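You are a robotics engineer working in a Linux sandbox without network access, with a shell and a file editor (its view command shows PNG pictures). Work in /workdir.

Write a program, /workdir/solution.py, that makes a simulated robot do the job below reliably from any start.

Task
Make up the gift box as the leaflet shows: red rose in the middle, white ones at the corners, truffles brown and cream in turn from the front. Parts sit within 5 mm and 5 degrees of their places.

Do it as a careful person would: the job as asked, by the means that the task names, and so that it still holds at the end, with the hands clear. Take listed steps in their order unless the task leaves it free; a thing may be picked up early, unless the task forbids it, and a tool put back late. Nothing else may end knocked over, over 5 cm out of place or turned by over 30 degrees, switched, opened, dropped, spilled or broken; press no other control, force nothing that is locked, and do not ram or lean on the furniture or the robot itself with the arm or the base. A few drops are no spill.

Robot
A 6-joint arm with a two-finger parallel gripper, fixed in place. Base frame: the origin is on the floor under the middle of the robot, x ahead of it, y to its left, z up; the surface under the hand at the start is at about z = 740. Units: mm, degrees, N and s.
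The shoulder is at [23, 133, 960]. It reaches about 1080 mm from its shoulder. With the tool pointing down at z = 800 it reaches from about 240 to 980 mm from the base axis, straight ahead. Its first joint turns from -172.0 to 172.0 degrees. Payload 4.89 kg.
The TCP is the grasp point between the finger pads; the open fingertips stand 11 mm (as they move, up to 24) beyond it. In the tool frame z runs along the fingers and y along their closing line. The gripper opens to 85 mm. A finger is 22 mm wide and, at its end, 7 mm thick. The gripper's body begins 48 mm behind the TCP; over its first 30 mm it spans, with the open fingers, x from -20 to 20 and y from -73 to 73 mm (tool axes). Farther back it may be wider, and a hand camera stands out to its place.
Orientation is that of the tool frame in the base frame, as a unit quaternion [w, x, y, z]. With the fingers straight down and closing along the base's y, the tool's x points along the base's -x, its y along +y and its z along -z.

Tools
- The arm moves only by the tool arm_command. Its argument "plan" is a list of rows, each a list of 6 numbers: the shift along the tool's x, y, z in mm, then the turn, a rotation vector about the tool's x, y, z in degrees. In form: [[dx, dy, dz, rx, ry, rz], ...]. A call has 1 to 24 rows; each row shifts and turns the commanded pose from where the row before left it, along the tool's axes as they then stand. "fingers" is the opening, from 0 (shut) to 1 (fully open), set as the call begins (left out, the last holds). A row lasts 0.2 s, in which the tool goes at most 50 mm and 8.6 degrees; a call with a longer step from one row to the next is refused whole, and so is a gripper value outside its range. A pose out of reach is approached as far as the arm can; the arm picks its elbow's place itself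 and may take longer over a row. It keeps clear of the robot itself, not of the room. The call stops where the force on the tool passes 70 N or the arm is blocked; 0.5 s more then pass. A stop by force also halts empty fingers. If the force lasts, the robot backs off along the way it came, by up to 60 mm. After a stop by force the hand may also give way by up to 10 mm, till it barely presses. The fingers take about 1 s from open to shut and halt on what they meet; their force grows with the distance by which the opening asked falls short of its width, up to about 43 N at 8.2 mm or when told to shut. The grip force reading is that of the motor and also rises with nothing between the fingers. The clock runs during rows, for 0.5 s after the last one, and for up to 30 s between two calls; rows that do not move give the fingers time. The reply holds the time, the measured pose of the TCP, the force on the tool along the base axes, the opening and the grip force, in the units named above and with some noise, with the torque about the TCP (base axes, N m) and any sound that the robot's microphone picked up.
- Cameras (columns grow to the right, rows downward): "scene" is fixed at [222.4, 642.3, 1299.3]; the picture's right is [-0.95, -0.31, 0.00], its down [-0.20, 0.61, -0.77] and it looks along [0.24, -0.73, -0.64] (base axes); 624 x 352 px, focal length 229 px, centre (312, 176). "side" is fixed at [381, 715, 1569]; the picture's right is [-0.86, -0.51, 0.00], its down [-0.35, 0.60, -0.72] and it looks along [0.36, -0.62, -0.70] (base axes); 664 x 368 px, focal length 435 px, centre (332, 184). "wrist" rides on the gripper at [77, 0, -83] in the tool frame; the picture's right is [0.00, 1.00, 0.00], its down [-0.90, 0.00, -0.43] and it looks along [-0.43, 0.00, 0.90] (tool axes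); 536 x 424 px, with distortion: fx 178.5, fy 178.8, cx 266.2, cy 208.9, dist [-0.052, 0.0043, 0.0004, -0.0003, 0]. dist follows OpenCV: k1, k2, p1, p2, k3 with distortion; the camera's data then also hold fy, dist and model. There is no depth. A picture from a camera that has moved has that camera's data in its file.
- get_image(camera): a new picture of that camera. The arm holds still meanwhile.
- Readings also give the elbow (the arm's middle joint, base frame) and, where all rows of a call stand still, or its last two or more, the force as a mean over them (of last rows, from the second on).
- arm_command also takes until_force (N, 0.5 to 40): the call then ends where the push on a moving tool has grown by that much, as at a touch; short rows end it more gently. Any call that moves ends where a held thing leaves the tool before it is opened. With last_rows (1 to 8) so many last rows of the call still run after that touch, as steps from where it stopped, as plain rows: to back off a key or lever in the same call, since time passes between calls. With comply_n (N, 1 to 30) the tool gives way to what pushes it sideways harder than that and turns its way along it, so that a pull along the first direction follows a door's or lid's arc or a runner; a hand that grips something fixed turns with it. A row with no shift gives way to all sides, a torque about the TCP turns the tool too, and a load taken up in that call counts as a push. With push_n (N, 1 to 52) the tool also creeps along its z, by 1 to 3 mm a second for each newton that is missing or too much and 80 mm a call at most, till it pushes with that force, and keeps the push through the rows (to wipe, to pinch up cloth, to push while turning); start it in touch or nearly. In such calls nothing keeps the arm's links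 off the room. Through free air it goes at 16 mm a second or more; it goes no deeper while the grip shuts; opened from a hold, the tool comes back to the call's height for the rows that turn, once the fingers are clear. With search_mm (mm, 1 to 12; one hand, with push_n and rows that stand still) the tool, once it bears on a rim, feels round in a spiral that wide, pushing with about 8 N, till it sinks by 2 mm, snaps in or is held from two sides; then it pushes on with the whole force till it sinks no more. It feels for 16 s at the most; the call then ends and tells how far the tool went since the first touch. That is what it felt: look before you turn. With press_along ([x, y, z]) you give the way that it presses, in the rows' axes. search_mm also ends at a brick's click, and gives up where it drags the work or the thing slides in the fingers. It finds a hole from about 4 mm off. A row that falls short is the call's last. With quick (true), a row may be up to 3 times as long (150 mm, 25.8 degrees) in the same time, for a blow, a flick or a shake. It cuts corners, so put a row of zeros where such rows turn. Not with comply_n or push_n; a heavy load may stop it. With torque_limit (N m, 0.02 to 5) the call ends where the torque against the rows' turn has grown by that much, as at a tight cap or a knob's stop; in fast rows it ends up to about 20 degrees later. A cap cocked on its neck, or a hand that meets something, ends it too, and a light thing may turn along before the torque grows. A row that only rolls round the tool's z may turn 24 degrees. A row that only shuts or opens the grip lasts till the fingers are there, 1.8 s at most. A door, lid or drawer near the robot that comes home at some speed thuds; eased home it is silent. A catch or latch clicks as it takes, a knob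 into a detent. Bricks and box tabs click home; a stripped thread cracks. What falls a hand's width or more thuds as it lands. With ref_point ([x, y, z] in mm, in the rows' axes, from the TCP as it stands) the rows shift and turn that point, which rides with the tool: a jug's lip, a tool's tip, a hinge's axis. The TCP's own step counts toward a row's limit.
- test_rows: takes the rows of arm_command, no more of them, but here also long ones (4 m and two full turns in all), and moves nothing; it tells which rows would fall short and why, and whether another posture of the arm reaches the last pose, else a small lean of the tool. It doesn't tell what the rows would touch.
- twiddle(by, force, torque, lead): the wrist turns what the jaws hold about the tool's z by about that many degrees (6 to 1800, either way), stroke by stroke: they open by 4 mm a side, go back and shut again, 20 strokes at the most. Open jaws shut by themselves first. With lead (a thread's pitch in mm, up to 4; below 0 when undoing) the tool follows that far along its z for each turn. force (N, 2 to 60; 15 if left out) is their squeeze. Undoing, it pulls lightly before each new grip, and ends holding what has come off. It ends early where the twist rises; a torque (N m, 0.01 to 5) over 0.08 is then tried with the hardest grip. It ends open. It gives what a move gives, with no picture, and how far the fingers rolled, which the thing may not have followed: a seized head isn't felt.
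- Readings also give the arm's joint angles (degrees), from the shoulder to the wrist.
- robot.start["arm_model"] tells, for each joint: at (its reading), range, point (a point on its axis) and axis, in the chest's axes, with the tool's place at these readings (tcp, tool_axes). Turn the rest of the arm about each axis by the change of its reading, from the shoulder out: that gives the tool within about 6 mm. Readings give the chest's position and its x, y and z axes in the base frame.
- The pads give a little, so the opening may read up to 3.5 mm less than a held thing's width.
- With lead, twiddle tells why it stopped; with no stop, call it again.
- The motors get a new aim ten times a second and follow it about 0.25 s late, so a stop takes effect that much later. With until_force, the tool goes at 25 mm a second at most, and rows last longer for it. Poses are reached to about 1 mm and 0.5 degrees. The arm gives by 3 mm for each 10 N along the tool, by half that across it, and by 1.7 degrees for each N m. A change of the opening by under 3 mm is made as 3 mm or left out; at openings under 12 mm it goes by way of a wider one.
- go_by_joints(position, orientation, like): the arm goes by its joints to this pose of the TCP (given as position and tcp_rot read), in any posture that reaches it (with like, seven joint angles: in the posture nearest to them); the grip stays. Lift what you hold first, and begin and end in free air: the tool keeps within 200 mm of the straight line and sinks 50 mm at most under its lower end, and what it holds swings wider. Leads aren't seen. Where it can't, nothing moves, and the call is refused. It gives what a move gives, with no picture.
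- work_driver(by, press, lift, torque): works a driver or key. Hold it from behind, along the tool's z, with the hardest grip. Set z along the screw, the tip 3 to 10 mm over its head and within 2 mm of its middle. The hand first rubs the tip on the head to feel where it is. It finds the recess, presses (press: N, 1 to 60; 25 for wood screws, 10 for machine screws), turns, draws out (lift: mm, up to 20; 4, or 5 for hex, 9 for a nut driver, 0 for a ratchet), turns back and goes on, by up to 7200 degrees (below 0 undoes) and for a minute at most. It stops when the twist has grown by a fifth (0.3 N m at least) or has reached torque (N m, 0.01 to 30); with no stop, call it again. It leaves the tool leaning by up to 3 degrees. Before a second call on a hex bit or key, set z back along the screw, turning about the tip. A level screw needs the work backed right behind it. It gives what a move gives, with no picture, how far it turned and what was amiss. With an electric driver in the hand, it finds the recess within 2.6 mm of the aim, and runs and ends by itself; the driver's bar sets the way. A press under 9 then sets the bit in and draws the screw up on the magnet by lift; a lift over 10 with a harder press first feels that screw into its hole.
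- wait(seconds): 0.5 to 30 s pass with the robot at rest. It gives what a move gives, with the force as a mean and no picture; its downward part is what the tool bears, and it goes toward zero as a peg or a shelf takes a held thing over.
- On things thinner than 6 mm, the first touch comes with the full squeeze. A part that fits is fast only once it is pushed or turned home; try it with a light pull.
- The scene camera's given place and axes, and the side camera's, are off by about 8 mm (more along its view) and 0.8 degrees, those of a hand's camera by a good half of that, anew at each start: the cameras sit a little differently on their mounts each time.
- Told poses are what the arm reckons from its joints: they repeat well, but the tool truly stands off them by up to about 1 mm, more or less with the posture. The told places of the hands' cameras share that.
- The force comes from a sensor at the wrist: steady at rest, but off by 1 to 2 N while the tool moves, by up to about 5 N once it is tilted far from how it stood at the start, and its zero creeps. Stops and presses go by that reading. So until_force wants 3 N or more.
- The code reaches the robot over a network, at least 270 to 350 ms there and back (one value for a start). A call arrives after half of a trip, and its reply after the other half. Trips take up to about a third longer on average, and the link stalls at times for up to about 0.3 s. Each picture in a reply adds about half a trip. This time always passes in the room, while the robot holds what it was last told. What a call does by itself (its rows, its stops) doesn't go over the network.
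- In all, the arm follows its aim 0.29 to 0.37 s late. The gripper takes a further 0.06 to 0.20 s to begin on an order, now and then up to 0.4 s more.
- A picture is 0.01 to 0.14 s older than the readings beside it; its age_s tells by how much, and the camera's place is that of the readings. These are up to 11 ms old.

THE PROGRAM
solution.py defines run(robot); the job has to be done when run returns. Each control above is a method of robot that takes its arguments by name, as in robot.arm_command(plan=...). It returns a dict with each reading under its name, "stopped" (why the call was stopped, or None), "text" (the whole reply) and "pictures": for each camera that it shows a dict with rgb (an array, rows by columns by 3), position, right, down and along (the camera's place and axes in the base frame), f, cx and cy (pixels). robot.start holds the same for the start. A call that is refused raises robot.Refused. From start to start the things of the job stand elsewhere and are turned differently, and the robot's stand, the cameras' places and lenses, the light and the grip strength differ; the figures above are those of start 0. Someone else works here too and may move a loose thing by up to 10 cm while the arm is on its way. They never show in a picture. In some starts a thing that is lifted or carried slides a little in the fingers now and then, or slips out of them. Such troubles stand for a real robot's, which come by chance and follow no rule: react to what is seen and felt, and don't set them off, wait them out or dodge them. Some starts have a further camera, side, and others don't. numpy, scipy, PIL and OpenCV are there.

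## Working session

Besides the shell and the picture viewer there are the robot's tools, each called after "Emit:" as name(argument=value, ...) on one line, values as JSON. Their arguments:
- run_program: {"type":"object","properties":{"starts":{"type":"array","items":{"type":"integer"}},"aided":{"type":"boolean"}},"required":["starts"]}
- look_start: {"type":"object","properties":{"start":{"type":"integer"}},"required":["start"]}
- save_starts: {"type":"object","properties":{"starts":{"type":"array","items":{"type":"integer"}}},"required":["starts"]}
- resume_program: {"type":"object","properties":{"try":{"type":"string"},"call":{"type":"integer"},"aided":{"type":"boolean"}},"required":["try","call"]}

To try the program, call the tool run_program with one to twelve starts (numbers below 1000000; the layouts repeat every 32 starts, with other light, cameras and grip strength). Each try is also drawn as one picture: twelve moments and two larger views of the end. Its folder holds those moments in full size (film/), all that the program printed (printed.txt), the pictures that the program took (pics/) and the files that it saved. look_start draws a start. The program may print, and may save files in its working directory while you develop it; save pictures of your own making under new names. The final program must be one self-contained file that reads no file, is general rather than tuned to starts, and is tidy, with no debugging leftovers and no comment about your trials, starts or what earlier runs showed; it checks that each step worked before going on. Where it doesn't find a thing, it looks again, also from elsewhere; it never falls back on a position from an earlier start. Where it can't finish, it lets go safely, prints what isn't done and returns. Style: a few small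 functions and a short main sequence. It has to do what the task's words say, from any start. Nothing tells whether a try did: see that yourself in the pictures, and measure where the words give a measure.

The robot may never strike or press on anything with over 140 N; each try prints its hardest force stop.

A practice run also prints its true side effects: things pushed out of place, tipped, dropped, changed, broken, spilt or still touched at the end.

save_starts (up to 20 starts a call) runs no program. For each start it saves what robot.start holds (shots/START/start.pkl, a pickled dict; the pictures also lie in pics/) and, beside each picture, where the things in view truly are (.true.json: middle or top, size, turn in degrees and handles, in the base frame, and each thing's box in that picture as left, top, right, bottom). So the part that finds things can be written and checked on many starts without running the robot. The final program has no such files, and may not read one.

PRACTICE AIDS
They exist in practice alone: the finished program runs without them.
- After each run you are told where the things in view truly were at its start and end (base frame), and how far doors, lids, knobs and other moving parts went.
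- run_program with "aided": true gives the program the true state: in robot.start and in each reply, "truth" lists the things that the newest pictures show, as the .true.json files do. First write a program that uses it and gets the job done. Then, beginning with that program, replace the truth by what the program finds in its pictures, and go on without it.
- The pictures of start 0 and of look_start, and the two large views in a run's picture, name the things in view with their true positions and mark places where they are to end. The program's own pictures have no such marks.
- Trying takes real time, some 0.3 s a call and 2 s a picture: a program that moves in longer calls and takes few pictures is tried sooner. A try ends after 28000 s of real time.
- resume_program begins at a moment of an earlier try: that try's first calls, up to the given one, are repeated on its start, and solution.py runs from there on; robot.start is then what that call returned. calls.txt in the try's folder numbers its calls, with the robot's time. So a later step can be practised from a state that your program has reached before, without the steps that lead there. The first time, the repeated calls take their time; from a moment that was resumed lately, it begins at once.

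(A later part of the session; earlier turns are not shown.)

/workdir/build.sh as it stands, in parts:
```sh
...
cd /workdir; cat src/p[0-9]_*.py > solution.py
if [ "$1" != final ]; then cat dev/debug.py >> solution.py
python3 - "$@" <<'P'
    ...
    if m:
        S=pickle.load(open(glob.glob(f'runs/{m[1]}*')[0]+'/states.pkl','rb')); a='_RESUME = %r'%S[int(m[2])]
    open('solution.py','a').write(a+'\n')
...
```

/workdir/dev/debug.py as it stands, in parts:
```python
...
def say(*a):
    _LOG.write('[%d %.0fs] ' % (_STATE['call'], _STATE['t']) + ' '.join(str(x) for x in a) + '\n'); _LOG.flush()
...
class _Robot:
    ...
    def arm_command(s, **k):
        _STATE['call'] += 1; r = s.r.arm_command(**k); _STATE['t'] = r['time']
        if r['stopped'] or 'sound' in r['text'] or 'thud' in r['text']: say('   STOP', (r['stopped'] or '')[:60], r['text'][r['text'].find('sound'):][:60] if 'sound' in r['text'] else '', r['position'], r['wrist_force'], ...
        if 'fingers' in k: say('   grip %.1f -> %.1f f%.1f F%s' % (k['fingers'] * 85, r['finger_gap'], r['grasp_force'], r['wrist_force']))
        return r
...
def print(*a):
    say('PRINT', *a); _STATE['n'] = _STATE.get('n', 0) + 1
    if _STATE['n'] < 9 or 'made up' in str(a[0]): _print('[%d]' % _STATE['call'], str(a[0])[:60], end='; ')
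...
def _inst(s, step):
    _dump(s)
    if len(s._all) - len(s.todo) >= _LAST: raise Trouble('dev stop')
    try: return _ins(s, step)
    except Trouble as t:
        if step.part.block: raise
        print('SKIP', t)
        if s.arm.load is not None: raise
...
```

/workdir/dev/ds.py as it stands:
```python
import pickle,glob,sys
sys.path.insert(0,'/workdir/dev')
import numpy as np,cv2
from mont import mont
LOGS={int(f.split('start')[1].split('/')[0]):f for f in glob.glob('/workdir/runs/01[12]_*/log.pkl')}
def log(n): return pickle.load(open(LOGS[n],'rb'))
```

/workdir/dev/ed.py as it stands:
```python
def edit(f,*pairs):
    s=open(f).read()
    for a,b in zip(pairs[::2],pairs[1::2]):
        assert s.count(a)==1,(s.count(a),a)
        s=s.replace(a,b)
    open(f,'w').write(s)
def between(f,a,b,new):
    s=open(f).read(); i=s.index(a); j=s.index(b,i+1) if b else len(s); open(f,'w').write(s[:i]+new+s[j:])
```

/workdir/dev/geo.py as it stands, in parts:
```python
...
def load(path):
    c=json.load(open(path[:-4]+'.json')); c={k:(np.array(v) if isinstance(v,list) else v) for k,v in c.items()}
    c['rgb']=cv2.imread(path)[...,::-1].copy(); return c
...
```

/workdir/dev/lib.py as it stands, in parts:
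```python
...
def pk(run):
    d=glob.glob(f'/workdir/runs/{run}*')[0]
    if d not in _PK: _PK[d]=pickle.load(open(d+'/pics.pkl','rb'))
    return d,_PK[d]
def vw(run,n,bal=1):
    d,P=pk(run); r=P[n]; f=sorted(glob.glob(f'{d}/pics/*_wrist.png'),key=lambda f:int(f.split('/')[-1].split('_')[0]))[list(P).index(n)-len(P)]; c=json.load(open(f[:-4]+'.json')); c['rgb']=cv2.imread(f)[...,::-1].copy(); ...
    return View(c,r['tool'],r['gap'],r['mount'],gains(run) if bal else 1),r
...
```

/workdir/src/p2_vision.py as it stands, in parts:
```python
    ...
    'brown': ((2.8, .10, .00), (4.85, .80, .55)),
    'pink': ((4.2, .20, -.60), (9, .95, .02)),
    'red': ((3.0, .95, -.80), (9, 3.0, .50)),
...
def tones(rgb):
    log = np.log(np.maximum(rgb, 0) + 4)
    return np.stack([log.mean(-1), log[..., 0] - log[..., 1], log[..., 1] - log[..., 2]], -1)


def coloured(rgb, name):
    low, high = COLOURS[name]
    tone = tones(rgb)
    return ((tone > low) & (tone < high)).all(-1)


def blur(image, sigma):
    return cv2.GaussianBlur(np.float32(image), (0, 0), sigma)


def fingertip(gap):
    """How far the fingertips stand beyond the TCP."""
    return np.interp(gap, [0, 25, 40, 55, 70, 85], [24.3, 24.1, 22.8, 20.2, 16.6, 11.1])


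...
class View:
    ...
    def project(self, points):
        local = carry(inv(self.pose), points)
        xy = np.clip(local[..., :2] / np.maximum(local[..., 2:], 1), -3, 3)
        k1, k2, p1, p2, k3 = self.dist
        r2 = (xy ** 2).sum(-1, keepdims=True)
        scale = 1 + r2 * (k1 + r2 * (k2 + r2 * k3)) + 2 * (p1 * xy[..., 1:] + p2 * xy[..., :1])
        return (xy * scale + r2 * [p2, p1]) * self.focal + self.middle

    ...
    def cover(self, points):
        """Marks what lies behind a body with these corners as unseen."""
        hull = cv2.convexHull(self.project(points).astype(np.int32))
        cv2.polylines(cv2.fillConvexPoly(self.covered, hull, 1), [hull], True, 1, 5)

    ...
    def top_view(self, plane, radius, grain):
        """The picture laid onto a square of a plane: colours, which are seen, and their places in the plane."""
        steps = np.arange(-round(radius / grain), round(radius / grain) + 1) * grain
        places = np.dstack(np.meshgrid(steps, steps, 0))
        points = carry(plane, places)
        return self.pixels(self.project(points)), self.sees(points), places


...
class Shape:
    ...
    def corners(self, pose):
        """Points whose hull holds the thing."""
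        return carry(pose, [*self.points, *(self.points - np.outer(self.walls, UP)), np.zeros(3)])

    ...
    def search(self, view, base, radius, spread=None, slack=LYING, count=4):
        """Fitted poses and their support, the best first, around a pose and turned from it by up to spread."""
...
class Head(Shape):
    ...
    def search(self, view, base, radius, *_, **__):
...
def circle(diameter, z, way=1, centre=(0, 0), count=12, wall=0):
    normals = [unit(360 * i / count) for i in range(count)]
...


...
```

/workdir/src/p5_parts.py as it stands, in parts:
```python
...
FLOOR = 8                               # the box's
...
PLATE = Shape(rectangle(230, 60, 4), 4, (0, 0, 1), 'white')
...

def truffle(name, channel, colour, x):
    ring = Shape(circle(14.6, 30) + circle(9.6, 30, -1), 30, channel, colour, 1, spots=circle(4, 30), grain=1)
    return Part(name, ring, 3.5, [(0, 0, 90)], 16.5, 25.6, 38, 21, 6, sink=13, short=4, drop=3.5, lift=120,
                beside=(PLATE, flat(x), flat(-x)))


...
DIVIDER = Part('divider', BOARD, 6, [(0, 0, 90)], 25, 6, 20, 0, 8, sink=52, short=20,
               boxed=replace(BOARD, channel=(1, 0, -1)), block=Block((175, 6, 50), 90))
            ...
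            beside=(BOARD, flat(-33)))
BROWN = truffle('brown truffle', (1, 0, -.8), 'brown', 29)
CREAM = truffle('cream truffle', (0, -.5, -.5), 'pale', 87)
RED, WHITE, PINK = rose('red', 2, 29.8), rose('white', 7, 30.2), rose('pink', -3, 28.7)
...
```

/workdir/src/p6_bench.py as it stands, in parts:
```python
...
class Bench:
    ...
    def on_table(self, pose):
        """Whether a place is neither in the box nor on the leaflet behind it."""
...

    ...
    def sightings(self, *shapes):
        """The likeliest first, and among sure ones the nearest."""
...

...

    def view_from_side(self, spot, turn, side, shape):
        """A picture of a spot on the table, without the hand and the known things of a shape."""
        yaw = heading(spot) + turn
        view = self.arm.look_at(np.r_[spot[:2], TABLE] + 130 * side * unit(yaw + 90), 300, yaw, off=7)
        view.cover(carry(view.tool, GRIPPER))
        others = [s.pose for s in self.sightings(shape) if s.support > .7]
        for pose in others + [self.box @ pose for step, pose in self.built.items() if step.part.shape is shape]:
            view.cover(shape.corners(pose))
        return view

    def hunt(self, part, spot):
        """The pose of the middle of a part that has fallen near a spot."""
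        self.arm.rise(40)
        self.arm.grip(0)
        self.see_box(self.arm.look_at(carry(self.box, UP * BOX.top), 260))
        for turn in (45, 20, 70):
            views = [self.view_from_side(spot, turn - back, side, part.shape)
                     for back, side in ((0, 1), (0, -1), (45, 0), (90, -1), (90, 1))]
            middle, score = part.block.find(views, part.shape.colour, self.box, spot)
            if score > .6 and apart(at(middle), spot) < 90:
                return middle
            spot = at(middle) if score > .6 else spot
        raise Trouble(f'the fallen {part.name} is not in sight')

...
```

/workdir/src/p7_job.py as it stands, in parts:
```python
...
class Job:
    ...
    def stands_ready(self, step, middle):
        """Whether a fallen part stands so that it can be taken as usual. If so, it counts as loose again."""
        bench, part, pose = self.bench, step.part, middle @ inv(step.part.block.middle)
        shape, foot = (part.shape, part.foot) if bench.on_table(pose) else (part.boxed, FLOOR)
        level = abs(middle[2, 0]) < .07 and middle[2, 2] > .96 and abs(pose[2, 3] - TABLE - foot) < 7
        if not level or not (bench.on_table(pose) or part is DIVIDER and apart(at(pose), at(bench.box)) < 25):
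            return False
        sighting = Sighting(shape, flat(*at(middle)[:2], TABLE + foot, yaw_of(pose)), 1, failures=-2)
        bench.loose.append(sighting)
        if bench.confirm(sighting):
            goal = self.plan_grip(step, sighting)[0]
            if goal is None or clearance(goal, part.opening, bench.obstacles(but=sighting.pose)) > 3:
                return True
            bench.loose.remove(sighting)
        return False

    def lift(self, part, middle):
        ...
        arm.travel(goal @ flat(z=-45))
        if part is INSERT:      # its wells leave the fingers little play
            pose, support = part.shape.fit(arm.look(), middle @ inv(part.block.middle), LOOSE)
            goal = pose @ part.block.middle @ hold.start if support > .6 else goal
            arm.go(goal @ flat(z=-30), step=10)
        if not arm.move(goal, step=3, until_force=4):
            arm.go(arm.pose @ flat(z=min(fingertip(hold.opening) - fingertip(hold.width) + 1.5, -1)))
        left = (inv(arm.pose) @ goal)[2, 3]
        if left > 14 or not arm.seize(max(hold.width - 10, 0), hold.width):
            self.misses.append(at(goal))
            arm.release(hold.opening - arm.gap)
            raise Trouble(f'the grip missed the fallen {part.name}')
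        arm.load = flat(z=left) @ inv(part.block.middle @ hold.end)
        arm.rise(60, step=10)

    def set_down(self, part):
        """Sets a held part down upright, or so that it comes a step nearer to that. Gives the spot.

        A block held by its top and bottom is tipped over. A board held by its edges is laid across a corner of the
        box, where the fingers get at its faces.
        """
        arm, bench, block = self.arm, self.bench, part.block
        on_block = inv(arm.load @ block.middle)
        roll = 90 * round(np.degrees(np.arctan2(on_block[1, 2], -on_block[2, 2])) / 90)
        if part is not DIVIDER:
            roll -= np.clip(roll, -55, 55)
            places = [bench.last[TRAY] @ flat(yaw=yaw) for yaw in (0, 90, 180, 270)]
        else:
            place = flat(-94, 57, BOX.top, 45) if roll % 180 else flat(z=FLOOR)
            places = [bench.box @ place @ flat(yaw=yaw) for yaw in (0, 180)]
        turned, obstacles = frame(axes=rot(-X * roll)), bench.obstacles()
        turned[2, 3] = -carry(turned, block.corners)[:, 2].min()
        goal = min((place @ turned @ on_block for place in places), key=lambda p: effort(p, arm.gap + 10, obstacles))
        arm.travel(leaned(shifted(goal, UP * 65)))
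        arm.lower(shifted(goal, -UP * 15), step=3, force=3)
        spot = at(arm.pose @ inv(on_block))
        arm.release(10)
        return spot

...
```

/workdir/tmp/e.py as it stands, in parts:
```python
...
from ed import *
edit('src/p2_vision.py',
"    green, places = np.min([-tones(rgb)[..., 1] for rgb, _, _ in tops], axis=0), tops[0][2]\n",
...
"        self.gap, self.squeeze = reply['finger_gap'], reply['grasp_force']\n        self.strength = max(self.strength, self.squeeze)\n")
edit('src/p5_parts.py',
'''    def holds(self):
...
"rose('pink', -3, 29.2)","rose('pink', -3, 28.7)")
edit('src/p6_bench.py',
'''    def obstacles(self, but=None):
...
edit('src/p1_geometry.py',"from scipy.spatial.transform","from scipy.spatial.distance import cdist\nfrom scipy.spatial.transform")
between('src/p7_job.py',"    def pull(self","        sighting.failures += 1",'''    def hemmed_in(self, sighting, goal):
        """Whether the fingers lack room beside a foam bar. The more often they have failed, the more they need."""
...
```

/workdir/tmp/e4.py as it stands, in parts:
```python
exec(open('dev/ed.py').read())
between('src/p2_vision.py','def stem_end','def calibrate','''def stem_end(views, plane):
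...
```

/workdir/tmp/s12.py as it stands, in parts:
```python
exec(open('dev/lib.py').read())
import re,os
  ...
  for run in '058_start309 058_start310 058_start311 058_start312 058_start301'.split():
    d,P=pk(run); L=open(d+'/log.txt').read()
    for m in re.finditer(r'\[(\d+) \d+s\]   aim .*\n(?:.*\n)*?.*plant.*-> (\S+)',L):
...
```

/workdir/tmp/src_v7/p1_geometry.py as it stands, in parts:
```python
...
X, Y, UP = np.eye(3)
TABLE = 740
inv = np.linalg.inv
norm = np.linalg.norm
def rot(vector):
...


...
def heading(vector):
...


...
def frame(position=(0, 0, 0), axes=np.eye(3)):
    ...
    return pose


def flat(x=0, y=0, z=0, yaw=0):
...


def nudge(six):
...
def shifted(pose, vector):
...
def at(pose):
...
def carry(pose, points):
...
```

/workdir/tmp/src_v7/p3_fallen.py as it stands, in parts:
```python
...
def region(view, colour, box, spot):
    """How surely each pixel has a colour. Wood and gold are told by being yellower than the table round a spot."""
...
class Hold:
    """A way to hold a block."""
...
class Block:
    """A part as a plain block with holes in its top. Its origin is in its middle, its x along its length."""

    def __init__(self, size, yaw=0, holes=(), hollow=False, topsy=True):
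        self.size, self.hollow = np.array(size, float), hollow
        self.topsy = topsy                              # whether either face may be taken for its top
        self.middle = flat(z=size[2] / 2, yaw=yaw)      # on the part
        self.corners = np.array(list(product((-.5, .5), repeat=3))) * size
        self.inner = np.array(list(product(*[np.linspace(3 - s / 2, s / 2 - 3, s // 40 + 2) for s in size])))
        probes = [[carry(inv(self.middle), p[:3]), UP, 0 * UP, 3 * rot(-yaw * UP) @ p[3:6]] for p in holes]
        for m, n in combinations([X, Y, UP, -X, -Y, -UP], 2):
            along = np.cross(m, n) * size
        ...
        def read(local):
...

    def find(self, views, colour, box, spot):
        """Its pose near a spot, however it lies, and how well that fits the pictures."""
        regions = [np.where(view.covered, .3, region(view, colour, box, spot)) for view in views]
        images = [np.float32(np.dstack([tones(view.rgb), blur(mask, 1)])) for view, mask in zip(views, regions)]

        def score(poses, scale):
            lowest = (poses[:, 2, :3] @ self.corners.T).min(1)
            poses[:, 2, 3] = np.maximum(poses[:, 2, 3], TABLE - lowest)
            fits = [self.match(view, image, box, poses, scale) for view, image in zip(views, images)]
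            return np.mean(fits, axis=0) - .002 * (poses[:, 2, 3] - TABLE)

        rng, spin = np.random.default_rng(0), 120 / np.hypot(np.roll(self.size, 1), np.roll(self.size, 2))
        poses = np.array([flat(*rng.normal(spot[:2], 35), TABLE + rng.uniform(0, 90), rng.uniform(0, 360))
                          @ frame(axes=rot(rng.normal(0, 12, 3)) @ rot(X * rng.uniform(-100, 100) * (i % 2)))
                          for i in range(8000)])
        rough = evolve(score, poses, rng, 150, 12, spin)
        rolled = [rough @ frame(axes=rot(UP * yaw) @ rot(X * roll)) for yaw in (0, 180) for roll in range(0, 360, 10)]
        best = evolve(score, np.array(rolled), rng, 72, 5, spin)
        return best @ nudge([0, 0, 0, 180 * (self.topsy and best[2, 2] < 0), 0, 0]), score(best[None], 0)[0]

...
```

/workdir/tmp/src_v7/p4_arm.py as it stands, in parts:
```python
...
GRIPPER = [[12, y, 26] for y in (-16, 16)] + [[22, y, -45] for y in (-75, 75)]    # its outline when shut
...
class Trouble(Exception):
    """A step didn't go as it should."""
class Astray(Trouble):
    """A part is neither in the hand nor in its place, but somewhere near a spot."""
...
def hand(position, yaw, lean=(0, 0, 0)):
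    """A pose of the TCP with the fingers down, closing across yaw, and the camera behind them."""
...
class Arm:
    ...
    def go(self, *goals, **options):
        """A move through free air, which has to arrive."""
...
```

View /workdir/tmp/v.png

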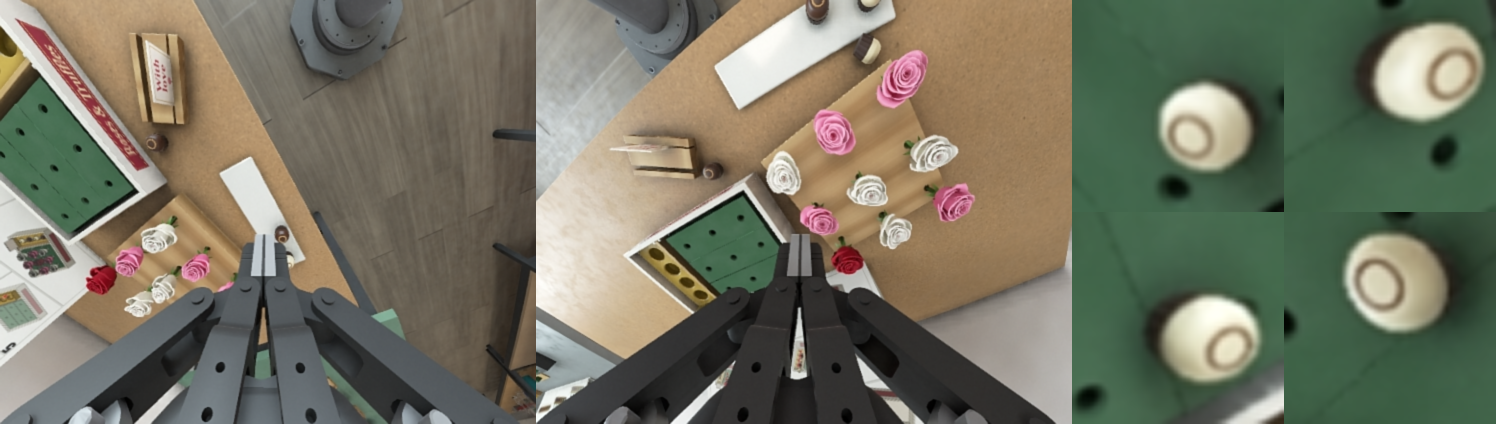

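```bash
cd /workdir && cp -r src tmp/src_v8 && python3 - <<'E'
exec(open('dev/ed.py').read())
edit('src/p2_vision.py',"""    'pink': (""","""    'dark': ((2.8, .12, -.08), (4.55, .90, .45)),
    'cream': ((4.8, -.02, .09), (9, .11, .33)),
    'pink': (""")
edit('src/p3_fallen.py',"""    def find(self, views, colour, box, spot):""","""    def find(self, views, shape, box, spot):""",
"region(view, colour, box, spot)) for view","region(view, shape.colour, box, spot)) for view",
'''    """A part as a plain block with holes in its top. Its origin is in its middle, its x along its length."""
''','''    """A part as a plain block with holes in its top. Its origin is in its middle, its x along its length."""
    squeeze = 10            # how far the fingers are told to close past its width
''')
open('src/p3_fallen.py','a').write('''class Ball(Block):
    """A truffle: a dome in a dark cup. It stands upright or lies on its side, with its y level."""
    squeeze = 5

    def __init__(self, dome):
        super().__init__((26, 26, 30))
        self.dome = dome

    def find(self, views, shape, box, spot):
        """Lays the pictures onto planes at all heights, and takes the best blob of its colours in which they agree."""
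        found = []
        for height in range(12, 76, 4):
            rgb, seen, places = map(np.array, zip(*(view.top_view(flat(*spot[:2], TABLE + height), 280, 2) for view in views)))
            dome = coloured(rgb, self.dome) & seen
            body = dome | coloured(rgb, 'dark') & seen
            share, dome = (mask.sum(0) / np.maximum(seen.sum(0), 3) for mask in (body, dome))
            blob = (blur(share, 3) - blur(share, 9)) * np.minimum(4 * blur(dome, 4), 1)
            place = places[0].reshape(-1, 3)[blob.argmax()]
            near = body & (norm(places - place, axis=3) < 11)
            found.append((blob.max(), np.r_[spot[:2], TABLE + height] + place, np.c_[places[near][:, :2], rgb[near] @ [1, 0, -.8]]))
        score, middle, colours = max(found, key=lambda f: f[0])
        rings = [shape.search(view, flat(*middle - 15 * UP), 8, count=1)[:1] for view in views]
        upright = np.median([r[0][1] if r else 0 for r in rings])
        print(upright)
        return flat(*middle, heading(np.cov(colours.T)[2])) @ frame(axes=rot(Y * 80 * (upright < .5))), 2 * score


''')
E
sed -n '/def holds/,/^class Ball/p' src/p3_fallen.py | tail -5
cat > tmp/t1.py <<'E'
exec(open('dev/lib.py').read())
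import re
def cases(run):
    d,P=pk(run); L=open(d+'/log.txt').read()
    for m in re.finditer(r'\[(\d+) \d+s\] SPOT (\w+) truffle (.*)',L):
        yield run,m[2],np.array(eval(m[3])),[k for k in sorted(P) if k>int(m[1])][:5]
C=[('060_start301','brown',np.array([535.,125,753]),[3,5,7,9,11])]+list(cases('061_start310'))
OTH={0:[(530,309,743)],1:[(590,328,743),(580,385,743),(600,270,743)]}
rows=[]
for i,(run,kind,spot,ks) in enumerate(C):
    part=BROWN if kind=='brown' else CREAM; B=Ball('dark' if kind=='brown' else 'cream')
    V=[vw(run,k)[0] for k in ks]
    S=pickle.load(open(pk(run)[0]+'/states.pkl','rb')); st=pickle.loads(S[min([k for k in S if k>=ks[-1]],default=max(S))])
    oth=[p for j,p,q in st['loose'] if j in (7,8) and q>.7]
    if i==0: oth=[p for p in oth if p[1,3]>280]+[st['box']@p for j,p in st['built'].items() if j>5]
    if i>1: oth+=[flat(668,135,740)]
    if i>3: oth+=[flat(785,45,796)]
    for v in V:
        v.cover(carry(v.tool,GRIPPER))
        for p in oth: v.cover(carry(p@B.middle,B.corners))
    t=time.time(); m,s=B.find(V,part.shape,st['box'],spot); print(kind,at(m),m[:3,2],round(s,2),round(time.time()-t,1))
    ims=[]
    for v in V:
        u=v.project(at(m)); im=cv2.resize(cv2.getRectSubPix(v.rgb,(45,45),tuple(u))[...,::-1].clip(0,255).astype(np.uint8),None,fx=4,fy=4,interpolation=cv2.INTER_CUBIC)
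        w=(v.project(carry(m,UP*15))-u)*4+90; cv2.line(im,(90,90),tuple(w.astype(int)),(255,255,0)); cv2.circle(im,(90,90),2,(0,0,255),-1); ims.append(im)
    rows.append(np.hstack(ims))
cv2.imwrite('tmp/v.png',np.vstack(rows))
E
python3 tmp/t1.py
```

```text
                cost = 10 * sideways + abs(x) / 20 + abs(pitch) / 6 + abs(swing) / 12 - margin / 1.5
                yield Hold(foot @ frame(axes=rot(X * swing)) @ grasp, foot @ grasp, width, opening, cost)


class Ball(Block):
0.33480394151475695
brown [497. 131. 752.] [-0.35  0.92  0.17] 1.2 3.1
0.16198259141710072
brown [752.34 220.83 780.  ] [0.55 0.82 0.17] 0.94 3.0
0.47410600450303825
cream [642.63 414.19 760.  ] [0.83 0.53 0.17] 0.92 3.1
0.2419060940212675
brown [772.75  58.49 808.  ] [-0.42  0.89  0.17] 1.27 3.4
1.0
cream [763.01 152.89 812.  ] [0. 0. 1.] 1.08 2.9
```

View /workdir/tmp/v.png

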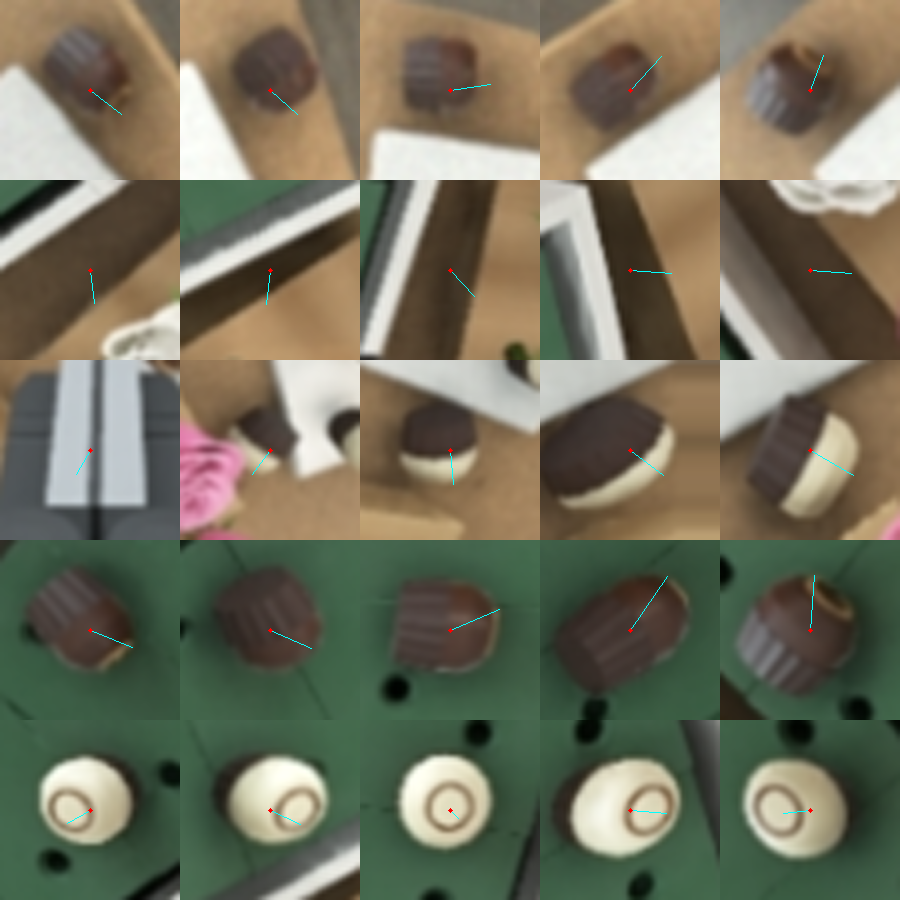

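```bash
cd /workdir && python3 - <<'E'
exec(open('dev/ed.py').read())
edit('src/p2_vision.py',"""    'dark': ((2.8, .12, -.08), (4.55, .90, .45)),
""","""    'cup': ((2.8, .08, -.10), (4.7, .60, .24)),
    'cocoa': ((2.8, .37, .00), (4.85, .85, .55)),
""")
edit('src/p3_fallen.py',"coloured(rgb, 'dark')","coloured(rgb, 'cup')")
edit('tmp/t1.py',"'dark'","'cocoa'")
E
python3 tmp/t1.py
```

```text
0.0
brown [671.  35. 752.] [0.97 0.17 0.17] 0.37 3.4
0.08055755615234379
brown [700.34 130.83 764.  ] [ 0.97 -0.19  0.17] 0.28 3.1
0.0
cream [642.63 410.19 764.  ] [0.84 0.51 0.17] 1.16 3.1
0.0
brown [966.75 198.49 772.  ] [ 0.95 -0.27  0.17] 0.35 3.4
1.0
cream [761.01 154.89 812.  ] [0. 0. 1.] 1.09 3.1
```

View /workdir/tmp/v.png

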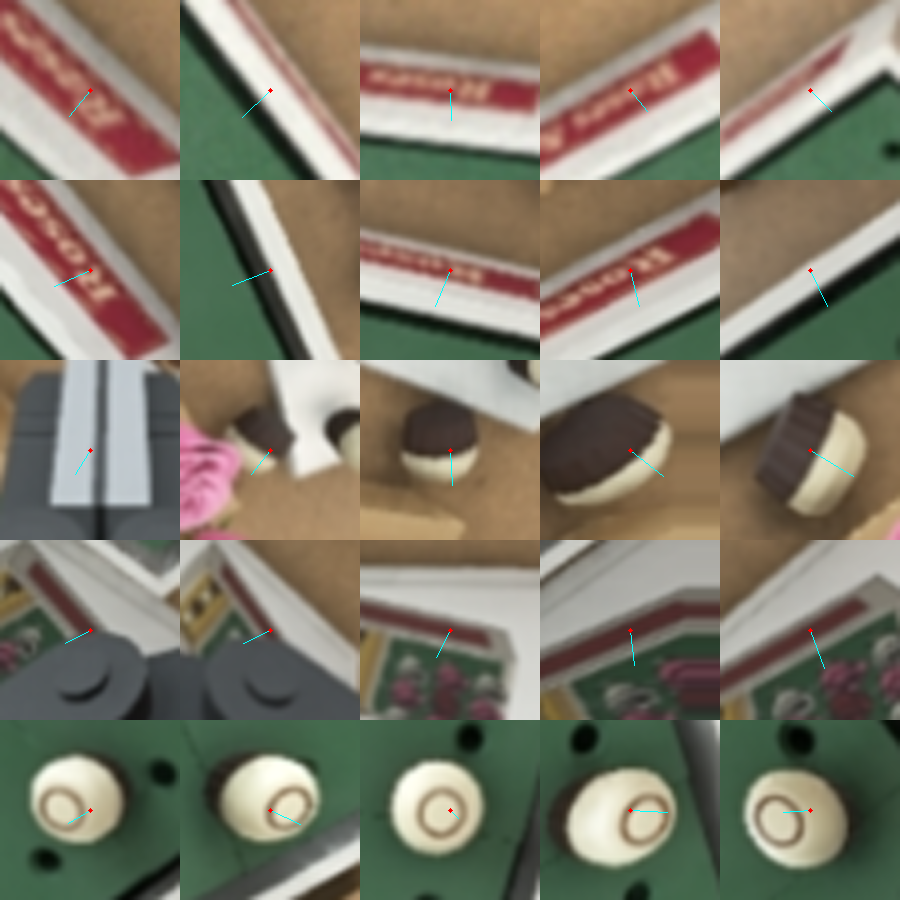

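```bash
cd /workdir && cat > tmp/t2.py <<'E'
exec(open('dev/lib.py').read())
def T(run,ks,p,r=4):
    o=[]
    for k in ks:
        v=vw(run,k)[0]; rgb,seen,_=v.top_view(flat(*p),r,1); o.append(tones(rgb)[seen])
    o=np.vstack(o); return np.percentile(o,[10,50,90],axis=0).T.round(2).tolist()
a=np.array([-.35,.92,0]); c=np.array([493,129,755.])
print('dome',T('060_start301',[3,5,7,9,11],c+7*a,3)); print('cup',T('060_start301',[3,5,7,9,11],c-6*a,3))
a=np.array([-.42,.89,0]); c=np.array([772,58,810.])
print('dome',T('061_start310',[72,74,76,78,80],c+7*a,3)); print('cup',T('061_start310',[72,74,76,78,80],c-6*a,3))
print('upright',T('061_start310',[19,21,23,25,27],[668,135,757],9))
print('shadow',T('061_start310',[19,21,23,25,27],[752,220,780]))
E
python3 tmp/t2.py
```

```text
dome [[4.12, 4.31, 4.42], [0.24, 0.27, 0.3], [0.15, 0.18, 0.31]]
cup [[4.27, 4.37, 4.54], [0.09, 0.16, 0.2], [0.04, 0.08, 0.11]]
dome [[3.94, 4.19, 4.35], [0.22, 0.26, 0.34], [0.11, 0.15, 0.26]]
cup [[4.08, 4.22, 4.33], [0.14, 0.18, 0.21], [0.05, 0.08, 0.11]]
upright [[4.53, 4.69, 4.76], [0.17, 0.2, 0.21], [0.24, 0.29, 0.31]]
shadow [[3.68, 3.96, 4.21], [0.19, 0.21, 0.23], [0.28, 0.32, 0.4]]
```

```bash
cd /workdir && python3 - <<'E'
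exec(open('dev/ed.py').read())
edit('src/p2_vision.py',"""    'cup': ((2.8, .08, -.10), (4.7, .60, .24)),
    'cocoa': ((2.8, .37, .00), (4.85, .85, .55)),
""","""    'cocoa': ((2.8, .07, -.05), (4.7, .55, .24)),
""")
edit('src/p3_fallen.py',"coloured(rgb, 'cup')","coloured(rgb, 'cocoa')","[1, 0, -.8]","[1, 0, -1]")
E
python3 tmp/t1.py
```

```text
0.32836987813313795
brown [497. 127. 752.] [-0.13  0.98  0.17] 1.21 3.4
1.0
brown [654.34 156.83 752.  ] [0. 0. 1.] 0.7 3.4
0.0
cream [642.63 410.19 764.  ] [0.83 0.54 0.17] 1.16 3.1
0.20833333333333334
brown [772.75  54.49 808.  ] [-0.12  0.98  0.17] 1.28 3.1
1.0
cream [761.01 154.89 812.  ] [0. 0. 1.] 1.09 3.4
```

View /workdir/tmp/v.png

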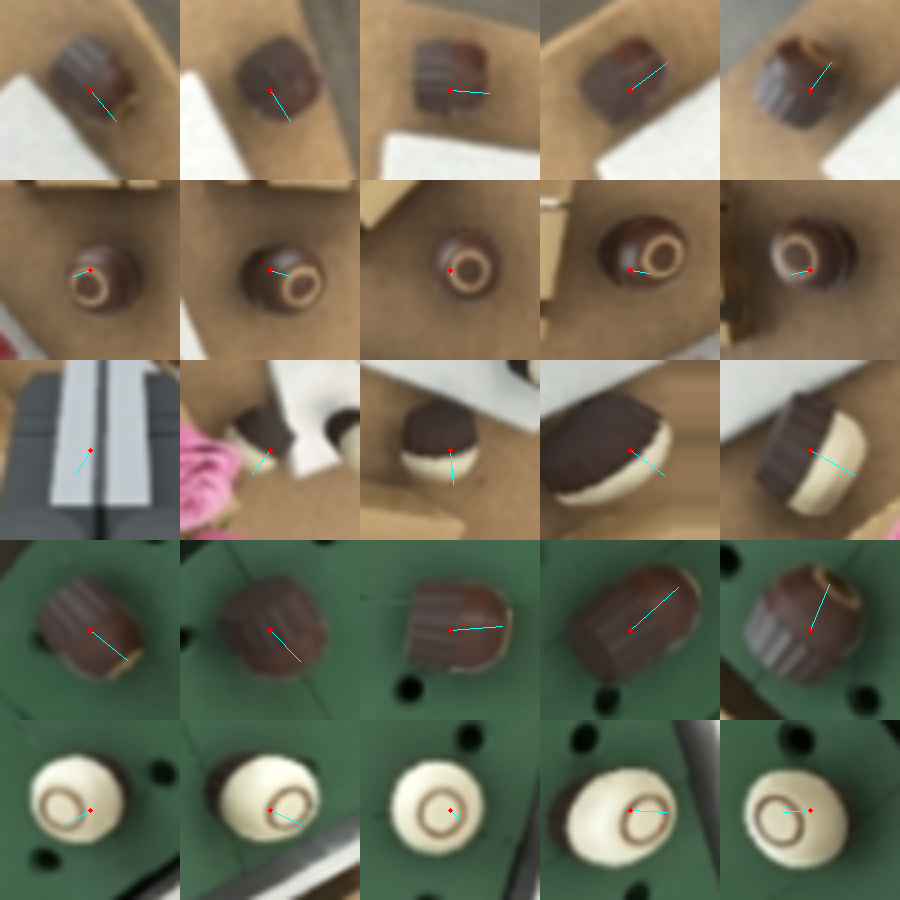

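```bash
cd /workdir && python3 - <<'E'
exec(open('dev/ed.py').read())
between('src/p3_fallen.py','class Ball(Block):',None,'''class Ball(Block):
    """A truffle: a dome in a dark cup. It stands upright, or lies on its side with its y level."""
    squeeze = 5

    def __init__(self, dome):
        super().__init__((26, 26, 30))
        self.dome = dome

    def blob(self, views, plane):
        """The likeliest blob of its colours that all pictures show in a plane: score, middle and the dome's heading."""
        rgb, seen, places = map(np.array, zip(*(view.top_view(plane, 280, 2) for view in views)))
        dome = coloured(rgb, self.dome) & seen
        body = dome | coloured(rgb, 'cocoa') & seen
        share, dome = (mask.sum(0) / np.maximum(seen.sum(0), 3) for mask in (body, dome))
        scores = (blur(share, 3) - blur(share, 9)) * np.minimum(4 * blur(dome, 4), 1)
        middle = places[0].reshape(-1, 3)[scores.argmax()]
        for radius in (16, 16, 11) * int(scores.max() > .1):
            near = body & (norm(places - middle, axis=3) < radius)
            middle = places[near].mean(0)
        near = body & (norm(places - middle, axis=3) < 11)
        redder = (places[near] - middle).T @ (rgb[near] @ [1, 0, -1])
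        return 2 * scores.max(), carry(plane, middle), heading(redder)

    def find(self, views, shape, box, spot):
        blobs = (self.blob(views, flat(*spot[:2], TABLE + height)) for height in range(13, 77, 4))
        score, middle, yaw = max(blobs, key=lambda blob: blob[0])
        rings = [any(support > .6 for _, support in shape.search(view, frame(middle - 15 * UP), 8)) for view in views]
        return flat(*middle, yaw) @ nudge([0, 0, 0, 0, 80 * (sum(rings) < 3), 0]), score

    def holds(self):
        """From its top, or so far round to its side that the hand can both lift it and stand it up."""
        for angle, yaw in [(35, 0), (48, 180), (62, 180), *product([0], range(0, 360, 30))]:
            grasp = frame(axes=rot(-Y * angle)) @ hand(UP * (fingertip(26) - 5), yaw)
            yield Hold(grasp, grasp, 26, 44, angle / 8)


''')
edit('src/p5_parts.py',"def truffle(name, channel, colour, x):","def truffle(name, channel, colour, dome, x):",
"beside=(PLATE, flat(x), flat(-x)))","beside=(PLATE, flat(x), flat(-x)), block=Ball(dome))",
"'brown', 29)","'brown', 'cocoa', 29)","'pale', 87)","'pale', 'cream', 87)")
edit('src/p6_bench.py','''side, shape):
        """A picture of a spot on the table, without the hand and the known things of a shape."""''','''side, part):
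        """A picture of a spot on the table, without the hand and the known things that are like a part."""''',
'''        others = [s.pose for s in self.sightings(shape) if s.support > .7]
        for pose in others + [self.box @ pose for step, pose in self.built.items() if step.part.shape is shape]:
            view.cover(shape.corners(pose))
''','''        alike = (BROWN, CREAM) if isinstance(part.block, Ball) else (part,)
        others = [s.pose for s in self.sightings(*(other.shape for other in alike)) if s.support > .7]
        for pose in others + [self.box @ pose for step, pose in self.built.items() if step.part in alike]:
            view.cover(carry(pose @ part.block.middle, part.block.corners))
''',"turn - back, side, part.shape)","turn - back, side, part)","find(views, part.shape.colour,","find(views, part.shape,")
edit('src/p7_job.py',"max(hold.width - 10, 0)","max(hold.width - part.block.squeeze, 0)",
"""        shape, foot = (part.shape, part.foot) if bench.on_table(pose) else (part.boxed, FLOOR)
""","""        shape, foot = (part.shape, part.foot * (part is DIVIDER)) if bench.on_table(pose) else (part.boxed, FLOOR)
""")
edit('dev/debug.py',"        if step.part.block: raise\n","        if step.part.block or 'dev' in str(t): raise\n")
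E
cat > tmp/x4.py <<'E'
_put = Job.put; _DONE = set()
def _drop(s, step):
    arm, bench = s.arm, s.bench
    if step in _DONE or step.part not in _WHICH: return _put(s, step)
    _DONE.add(step)
    goal = shifted(bench.place(step), UP * (TABLE + step.part.lift - bench.place(step)[2, 3])) @ inv(arm.load)
    arm.go(shifted(arm.pose, UP * (goal[2, 3] - arm.pose[2, 3])))
    d = (at(goal) - at(arm.pose)) * _SHARES[len(_DONE) - 1]
    arm.go(shifted(arm.pose, d))
    load, arm.load = arm.load, None
    arm.read(arm.robot.arm_command(plan=[np.r_[arm.pose[:3, :3].T @ (d / norm(d) * 15), 0, 0, 0].tolist()] * 2, fingers=(arm.gap + 14) / 85))
    say('SPOT', step.part.name, at(arm.pose).tolist())
    raise Astray('dropped', at(arm.pose @ load))
Job.put = _drop
E
./build.sh "RES(058_start310,168)" "$(cat tmp/x4.py)" "_WHICH=(BROWN,CREAM); _SHARES=(.45,.25,.65,.1); _LAST=10"; python3 tmp/t1.py | grep -v "^[01]"
```

```text
1545 solution.py
brown [496.42 126.47 753.  ] [0.11 0.98 0.17] 1.21 4.1
brown [653.26 158.66 753.  ] [0. 0. 1.] 0.68 4.4
cream [642.27 410.66 761.  ] [0.88 0.44 0.17] 1.17 4.1
brown [772.52  55.25 809.  ] [0.01 0.98 0.17] 1.28 4.2
cream [761.72 153.16 813.  ] [0. 0. 1.] 1.11 4.2
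```

Emit:
resume_program(try="058_start310", call=168)

```text
start 310: the program ran to its end; ended at 1913 s after 657 calls; force stops 0; side effects: none; picture: runs/062_start310/film.png
truly, at the start (base frame, mm): wooden gift box middle [796.0, 65.0, 770.0], turned -91.0 degrees; plywood divider middle [621.0, 83.0, 771.0], turned -35.0 degrees; plastic liner middle [650.0, -257.0, 758.0], turned -95.0 degrees; foam bar middle [850.0, -143.0, 762.0], turned 2.0 degrees; foam bar middle [863.0, -235.0, 762.0], turned 6.0 degrees; foam bar middle [943.0, -391.0, 762.0], turned -146.0 degrees; short rose middle [773.0, 412.0, 795.0], turned -83.0 degrees; short rose middle [848.0, 423.0, 795.0], turned -43.0 degrees; short rose middle [715.0, 255.0, 795.0], turned -3.0 degrees; short rose middle [788.0, 263.0, 795.0], turned 37.0 degrees; short rose middle [866.0, 270.0, 795.0], turned 77.0 degrees; short rose middle [695.0, 404.0, 795.0], turned 117.0 degrees; short rose middle [854.0, 346.0, 795.0], turned 156.0 degrees; short rose middle [705.0, 328.0, 795.0], turned -163.0 degrees; short rose middle [781.0, 336.0, 795.0], turned -123.0 degrees; truffle insert middle [720.0, -462.0, 765.0], turned -1.0 degrees
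truly, at the end (base frame, mm): wooden gift box middle [796.0, 65.0, 770.0], turned -91.0 degrees; plywood divider middle [795.0, 8.0, 773.0], turned -91.0 degrees; foam bar middle [742.0, 105.0, 774.0], turned 88.0 degrees; foam bar middle [852.0, 101.0, 774.0], turned 89.0 degrees; foam bar middle [796.0, 102.0, 774.0], turned -92.0 degrees; short rose middle [774.0, 413.0, 795.0], turned -83.0 degrees; short rose middle [848.0, 424.0, 795.0], turned -43.0 degrees; short rose middle [716.0, 254.0, 795.0], turned -3.0 degrees; short rose middle [787.0, 262.0, 795.0], turned 37.0 degrees; short rose middle [867.0, 269.0, 795.0], turned 76.0 degrees; short rose middle [700.0, 404.0, 795.0], turned 120.0 degrees; short rose middle [854.0, 344.0, 795.0], turned 155.0 degrees; short rose middle [707.0, 327.0, 795.0], turned -163.0 degrees; short rose middle [782.0, 336.0, 795.0], turned -123.0 degrees; truffle insert middle [794.0, -30.0, 773.0], turned -91.0 degrees; chocolate truffle middle [581.0, 379.0, 760.0], turned 122.0 degrees
[15] brown truffle: dropped; [57] brown truffle: the grip missed the fallen brown truffle; [88] brown truffle: the grip missed the fallen brown truffle; [122] brown truffle: the fallen brown truffle is not in sight; [156] brown truffle: the fallen brown truffle is not in sight; [198] brown truffle: the grip missed the fallen brown truffle; [229] brown truffle: the grip missed the fallen brown truffle; [263] brown truffle: the fallen brown truffle is not in sight;
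```

```bash
cd /workdir && grep -v "fit \|search\|see_built\|plan_grip" $(ls -d runs/06* | tail -1)/log.txt | cut -c1-160 | sed 's/stopped in row//; s/the force on the tool changed by as much//' | grep -v "grip.*f0\.[0-9] \|grip 0.0" | head -90
```

```text
[0 0s] INSTALL brown truffle
[10 431s]   enter (591.3 320.7 781.0 y176.9) 16.50 -> 0.20 
[11 433s]    grip 21.0 -> 26.1 f15.2 F[-0.1, -0.1, 0.7]
[15 440s]    STOP   [664.2, 135.7, 897.5] [-0.1, 0.3, 0.2] [-0.05, 0.01, 0.01] 40.0
[15 440s] SPOT brown truffle [662.7751253708599, 135.69659397969042, 897.8507309842784]
[15 440s] PRINT brown truffle: dropped
[50 511s]   hunt brown truffle [662.8 135.7 860.3] -> (645.3 416.6 757.0 y-3.2 t80.0) []
[50 511s]   stands_ready brown truffle (645.3 416.6 757.0 y-3.2 t80.0) -> False 
[50 511s] LIFT brown truffle (645.3 416.6 757.0 y-3.2 t80.0)
[54 529s]    STOP  13:    [655.9, 415.9, 788.7] [-2.2, -1.3, 0.3] [0.12, -0.09, -0.07] 44.7
[57 533s] PRINT brown truffle: the grip missed the fallen brown truffle
[81 580s]   hunt brown truffle [662.8 135.7 860.3] -> (645.6 415.9 757.0 y-2.1 t80.0) []
[81 580s]   stands_ready brown truffle (645.6 415.9 757.0 y-2.1 t80.0) -> False 
[81 580s] LIFT brown truffle (645.6 415.9 757.0 y-2.1 t80.0)
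[85 599s]    STOP  11:    [658.7, 415.2, 794.3] [-1.5, -2.0, 0.5] [0.22, -0.09, -0.09] 44.1
[88 603s] PRINT brown truffle: the grip missed the fallen brown truffle
[122 674s] PRINT brown truffle: the fallen brown truffle is not in sight
[156 745s] PRINT brown truffle: the fallen brown truffle is not in sight
[191 820s]   hunt brown truffle [662.8 135.7 860.3] -> (644.3 415.9 761.0 y-23.3 t80.0) []
[191 820s]   stands_ready brown truffle (644.3 415.9 761.0 y-23.3 t80.0) -> False 
[191 820s] LIFT brown truffle (644.3 415.9 761.0 y-23.3 t80.0)
[195 837s]    STOP  8:  a  [658.8, 410.8, 804.9] [0.1, -0.5, 1.1] [0.12, 0.04, 0.01] 44.7
[198 841s] PRINT brown truffle: the grip missed the fallen brown truffle
[222 890s]   hunt brown truffle [662.8 135.7 860.3] -> (645.2 416.3 757.0 y-11.2 t80.0) []
[222 890s]   stands_ready brown truffle (645.2 416.3 757.0 y-11.2 t80.0) -> False 
[222 890s] LIFT brown truffle (645.2 416.3 757.0 y-11.2 t80.0)
[226 908s]    STOP  11:    [657.3, 414.1, 791.7] [0.1, -0.8, 1.0] [0.12, 0.01, -0.02] 44.4
[229 912s] PRINT brown truffle: the grip missed the fallen brown truffle
[263 982s] PRINT brown truffle: the fallen brown truffle is not in sight
[298 1057s]   hunt brown truffle [662.8 135.7 860.3] -> (644.7 416.3 761.0 y-10.2 t80.0) []
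[298 1057s]   stands_ready brown truffle (644.7 416.3 761.0 y-10.2 t80.0) -> False 
[298 1057s] LIFT brown truffle (644.7 416.3 761.0 y-10.2 t80.0)
[302 1075s]    STOP  15:    [653.8, 415.5, 785.6] [-0.6, -1.2, 0.9] [0.17, -0.05, -0.03] 44.4
[307 1084s] PRINT brown truffle: the grip missed the fallen brown truffle
[342 1156s]   hunt brown truffle [662.8 135.7 860.3] -> (644.9 418.1 761.0 y-14.2 t80.0) []
[342 1156s]   stands_ready brown truffle (644.9 418.1 761.0 y-14.2 t80.0) -> False 
[342 1156s] LIFT brown truffle (644.9 418.1 761.0 y-14.2 t80.0)
[346 1174s]    STOP  16:    [652.2, 416.7, 780.8] [-0.3, -0.2, 1.4] [0.08, -0.02, 0.02] 44.4
[348 1177s]    grip 21.0 -> 23.5 f6.2 F[-1.1, 1.5, 2.3]
[349 1179s]    STOP  3: the held thing left the tool; the commande  [652.9, 415.4, 807.5] [0.3, -1.0, 1.0] [0.11, 0.0, -0.03] 20.3
[350 1180s] PRINT brown truffle: the part slipped out of the fingers
[364 1205s]   hunt brown truffle [630.6 420.6 784.2] -> (645.9 420.3 757.0 y5.2 t80.0) []
[364 1205s]   stands_ready brown truffle (645.9 420.3 757.0 y5.2 t80.0) -> False 
[364 1205s] LIFT brown truffle (645.9 420.3 757.0 y5.2 t80.0)
[368 1222s]    STOP  7:  a  [662.4, 422.0, 805.9] [-2.5, -0.7, 2.8] [0.1, -0.15, -0.06] 44.4
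[371 1226s] PRINT brown truffle: the grip missed the fallen brown truffle
[387 1264s]   hunt brown truffle [630.6 420.6 784.2] -> (646.3 420.2 757.0 y7.6 t80.0) []
[387 1264s]   stands_ready brown truffle (646.3 420.2 757.0 y7.6 t80.0) -> False 
[387 1264s] LIFT brown truffle (646.3 420.2 757.0 y7.6 t80.0)
[391 1281s]    STOP  7:  a  [662.7, 422.4, 806.3] [-2.9, -2.0, 2.6] [0.23, -0.18, -0.1] 44.1
[394 1285s] PRINT brown truffle: the grip missed the fallen brown truffle
[410 1323s]   hunt brown truffle [630.6 420.6 784.2] -> (645.8 420.3 757.0 y7.5 t80.0) []
[410 1323s]   stands_ready brown truffle (645.8 420.3 757.0 y7.5 t80.0) -> False 
[410 1323s] LIFT brown truffle (645.8 420.3 757.0 y7.5 t80.0)
[414 1341s]    STOP  7:  a  [662.8, 422.4, 806.7] [-1.3, -1.7, 1.8] [0.19, -0.07, -0.08] 43.5
[417 1345s] PRINT brown truffle: the grip missed the fallen brown truffle
[433 1383s]   hunt brown truffle [630.6 420.6 784.2] -> (646.2 419.9 757.0 y5.5 t80.0) []
[433 1383s]   stands_ready brown truffle (646.2 419.9 757.0 y5.5 t80.0) -> False 
[433 1383s] LIFT brown truffle (646.2 419.9 757.0 y5.5 t80.0)
[437 1400s]    STOP  6:  a  [664.3, 421.1, 807.3] [-0.8, -1.6, 1.9] [0.19, -0.04, -0.07] 44.4
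[440 1404s] PRINT brown truffle: the grip missed the fallen brown truffle
[456 1442s]   hunt brown truffle [630.6 420.6 784.2] -> (646.2 420.0 757.0 y7.9 t80.0) []
[456 1442s]   stands_ready brown truffle (646.2 420.0 757.0 y7.9 t80.0) -> False 
[456 1442s] LIFT brown truffle (646.2 420.0 757.0 y7.9 t80.0)
[460 1459s]    STOP  6:  a  [662.7, 422.2, 806.8] [-0.8, -2.0, 1.8] [0.22, -0.05, -0.08] 44.4
[463 1463s] PRINT brown truffle: the grip missed the fallen brown truffle
[479 1502s]   hunt brown truffle [630.6 420.6 784.2] -> (646.3 420.1 757.0 y5.9 t80.0) []
[479 1502s]   stands_ready brown truffle (646.3 420.1 757.0 y5.9 t80.0) -> False 
[479 1502s] LIFT brown truffle (646.3 420.1 757.0 y5.9 t80.0)
[483 1519s]    STOP  6:  a  [663.8, 421.1, 807.7] [-0.5, -1.4, 1.4] [0.15, -0.06, -0.06] 44.4
[486 1523s] PRINT brown truffle: the grip missed the fallen brown truffle
[502 1560s]   hunt brown truffle [630.6 420.6 784.2] -> (645.8 420.1 757.0 y3.8 t80.0) []
[502 1560s]   stands_ready brown truffle (645.8 420.1 757.0 y3.8 t80.0) -> False 
[502 1560s] LIFT brown truffle (645.8 420.1 757.0 y3.8 t80.0)
[506 1578s]    STOP  6:  a  [663.1, 421.0, 807.0] [0.2, -1.2, 1.6] [0.14, -0.03, -0.05] 44.1
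[509 1582s] PRINT brown truffle: the grip missed the fallen brown truffle
[523 1608s]   hunt brown truffle [630.6 420.6 784.2] -> (645.7 420.5 757.0 y12.1 t80.0) []
[523 1608s]   stands_ready brown truffle (645.7 420.5 757.0 y12.1 t80.0) -> False 
[523 1608s] LIFT brown truffle (645.7 420.5 757.0 y12.1 t80.0)
[523 1608s] PULL brown truffle (631.3 417.4 754.4 y12.1 t80.0)
[524 1614s]    lean goal (631.5 403.3 860.6 y-1.2 t30.0) tw -161
[528 1626s]    STOP  7:  a  [665.1, 426.7, 797.6] [0.6, 2.5, 1.3] [-0.25, 0.24, -0.04] 0.0
[544 1655s]   hunt brown truffle [645.7 420.5 757. ] -> (645.0 419.7 757.0 y2.7 t80.0) []
[544 1655s]   stands_ready brown truffle (645.0 419.7 757.0 y2.7 t80.0) -> False 
[544 1655s] LIFT brown truffle (645.0 419.7 757.0 y2.7 t80.0)
[548 1672s]    STOP  6:  a  [662.7, 420.4, 806.6] [0.0, -1.5, 0.5] [0.21, -0.02, -0.06] 44.4
[551 1676s] PRINT brown truffle: the grip missed the fallen brown truffle
[565 1701s]   hunt brown truffle [645.7 420.5 757. ] -> (645.3 419.8 757.0 y10.7 t80.0) []
[565 1701s]   stands_ready brown truffle (645.3 419.8 757.0 y10.7 t80.0) -> False 
[565 1701s] LIFT brown truffle (645.3 419.8 757.0 y10.7 t80.0)
```

```bash
cd /workdir && python3 - <<'E'
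exec(open('dev/ed.py').read())
edit('src/p3_fallen.py',"with its y level","with its x level",
"flat(*middle, yaw) @ nudge([0, 0, 0, 0, 80 * (sum(rings) < 3), 0]), score","flat(*middle, yaw + 90) @ frame(axes=rot(80 * X * (sum(rings) < 3))), score",
'''        """From its top, or so far round to its side that the hand can both lift it and stand it up."""
        for angle, yaw in [(35, 0), (48, 180), (62, 180), *product([0], range(0, 360, 30))]:
            grasp = frame(axes=rot(-Y * angle)) @ hand(UP * (fingertip(26) - 5), yaw)
            yield Hold(grasp, grasp, 26, 44, angle / 8)
''','''        """From its top, or from round its side with the camera where it stays off the table."""
        for angle, yaw in [*product([0], range(0, 360, 30)), (35, -90), *product(range(50, 126, 15), [90])]:
            for opening in (36, 46):
                grasp = frame(axes=rot(-X * angle)) @ hand(UP * (fingertip(26) - 5), yaw)
                yield Hold(grasp, grasp, 26, opening, angle / 14 - opening / 2)
''')
edit('src/p7_job.py',"roll = 90 * round(np.degrees(np.arctan2(on_block[1, 2], -on_block[2, 2])) / 90)","roll = round(np.degrees(np.arctan2(on_block[1, 2], -on_block[2, 2])))",
"raise Trouble(f'the grip missed the fallen {part.name}')","raise Astray(f'the grip missed the fallen {part.name}', at(middle))",
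"A block held by its top and bottom is tipped over.","A part held from its side is tipped over.")
E
cat >> tmp/x4.py <<'E'
_lift = Job.lift
def _lf(s, *a):
    _STATE['lifts'] = _STATE.get('lifts', 0) + 1
    if _STATE['lifts'] > 12: raise ValueError('dev')
    return _lift(s, *a)
Job.lift = _lf
E
./build.sh "RES(058_start310,168)" "$(cat tmp/x4.py)" "_WHICH=(BROWN,CREAM); _SHARES=(.45,.25,.65,.1); _LAST=10"
cat > tmp/lg.sh <<'E'
grep -v "fit \|search\|see_built\|plan_grip\|enter\|PUT\|INSPECT\|LIFT" ${1:-$(ls -d runs/[0-9]* | tail -1)}/log.txt | cut -c1-170 | sed 's/stopped in row//; s/the force on the tool changed by as much//; s/ truffle//' | grep -v "grip.*f0\.[0-9] \|grip 0.0" | head -${2:-70}
E
```

```text
1552 solution.py
```

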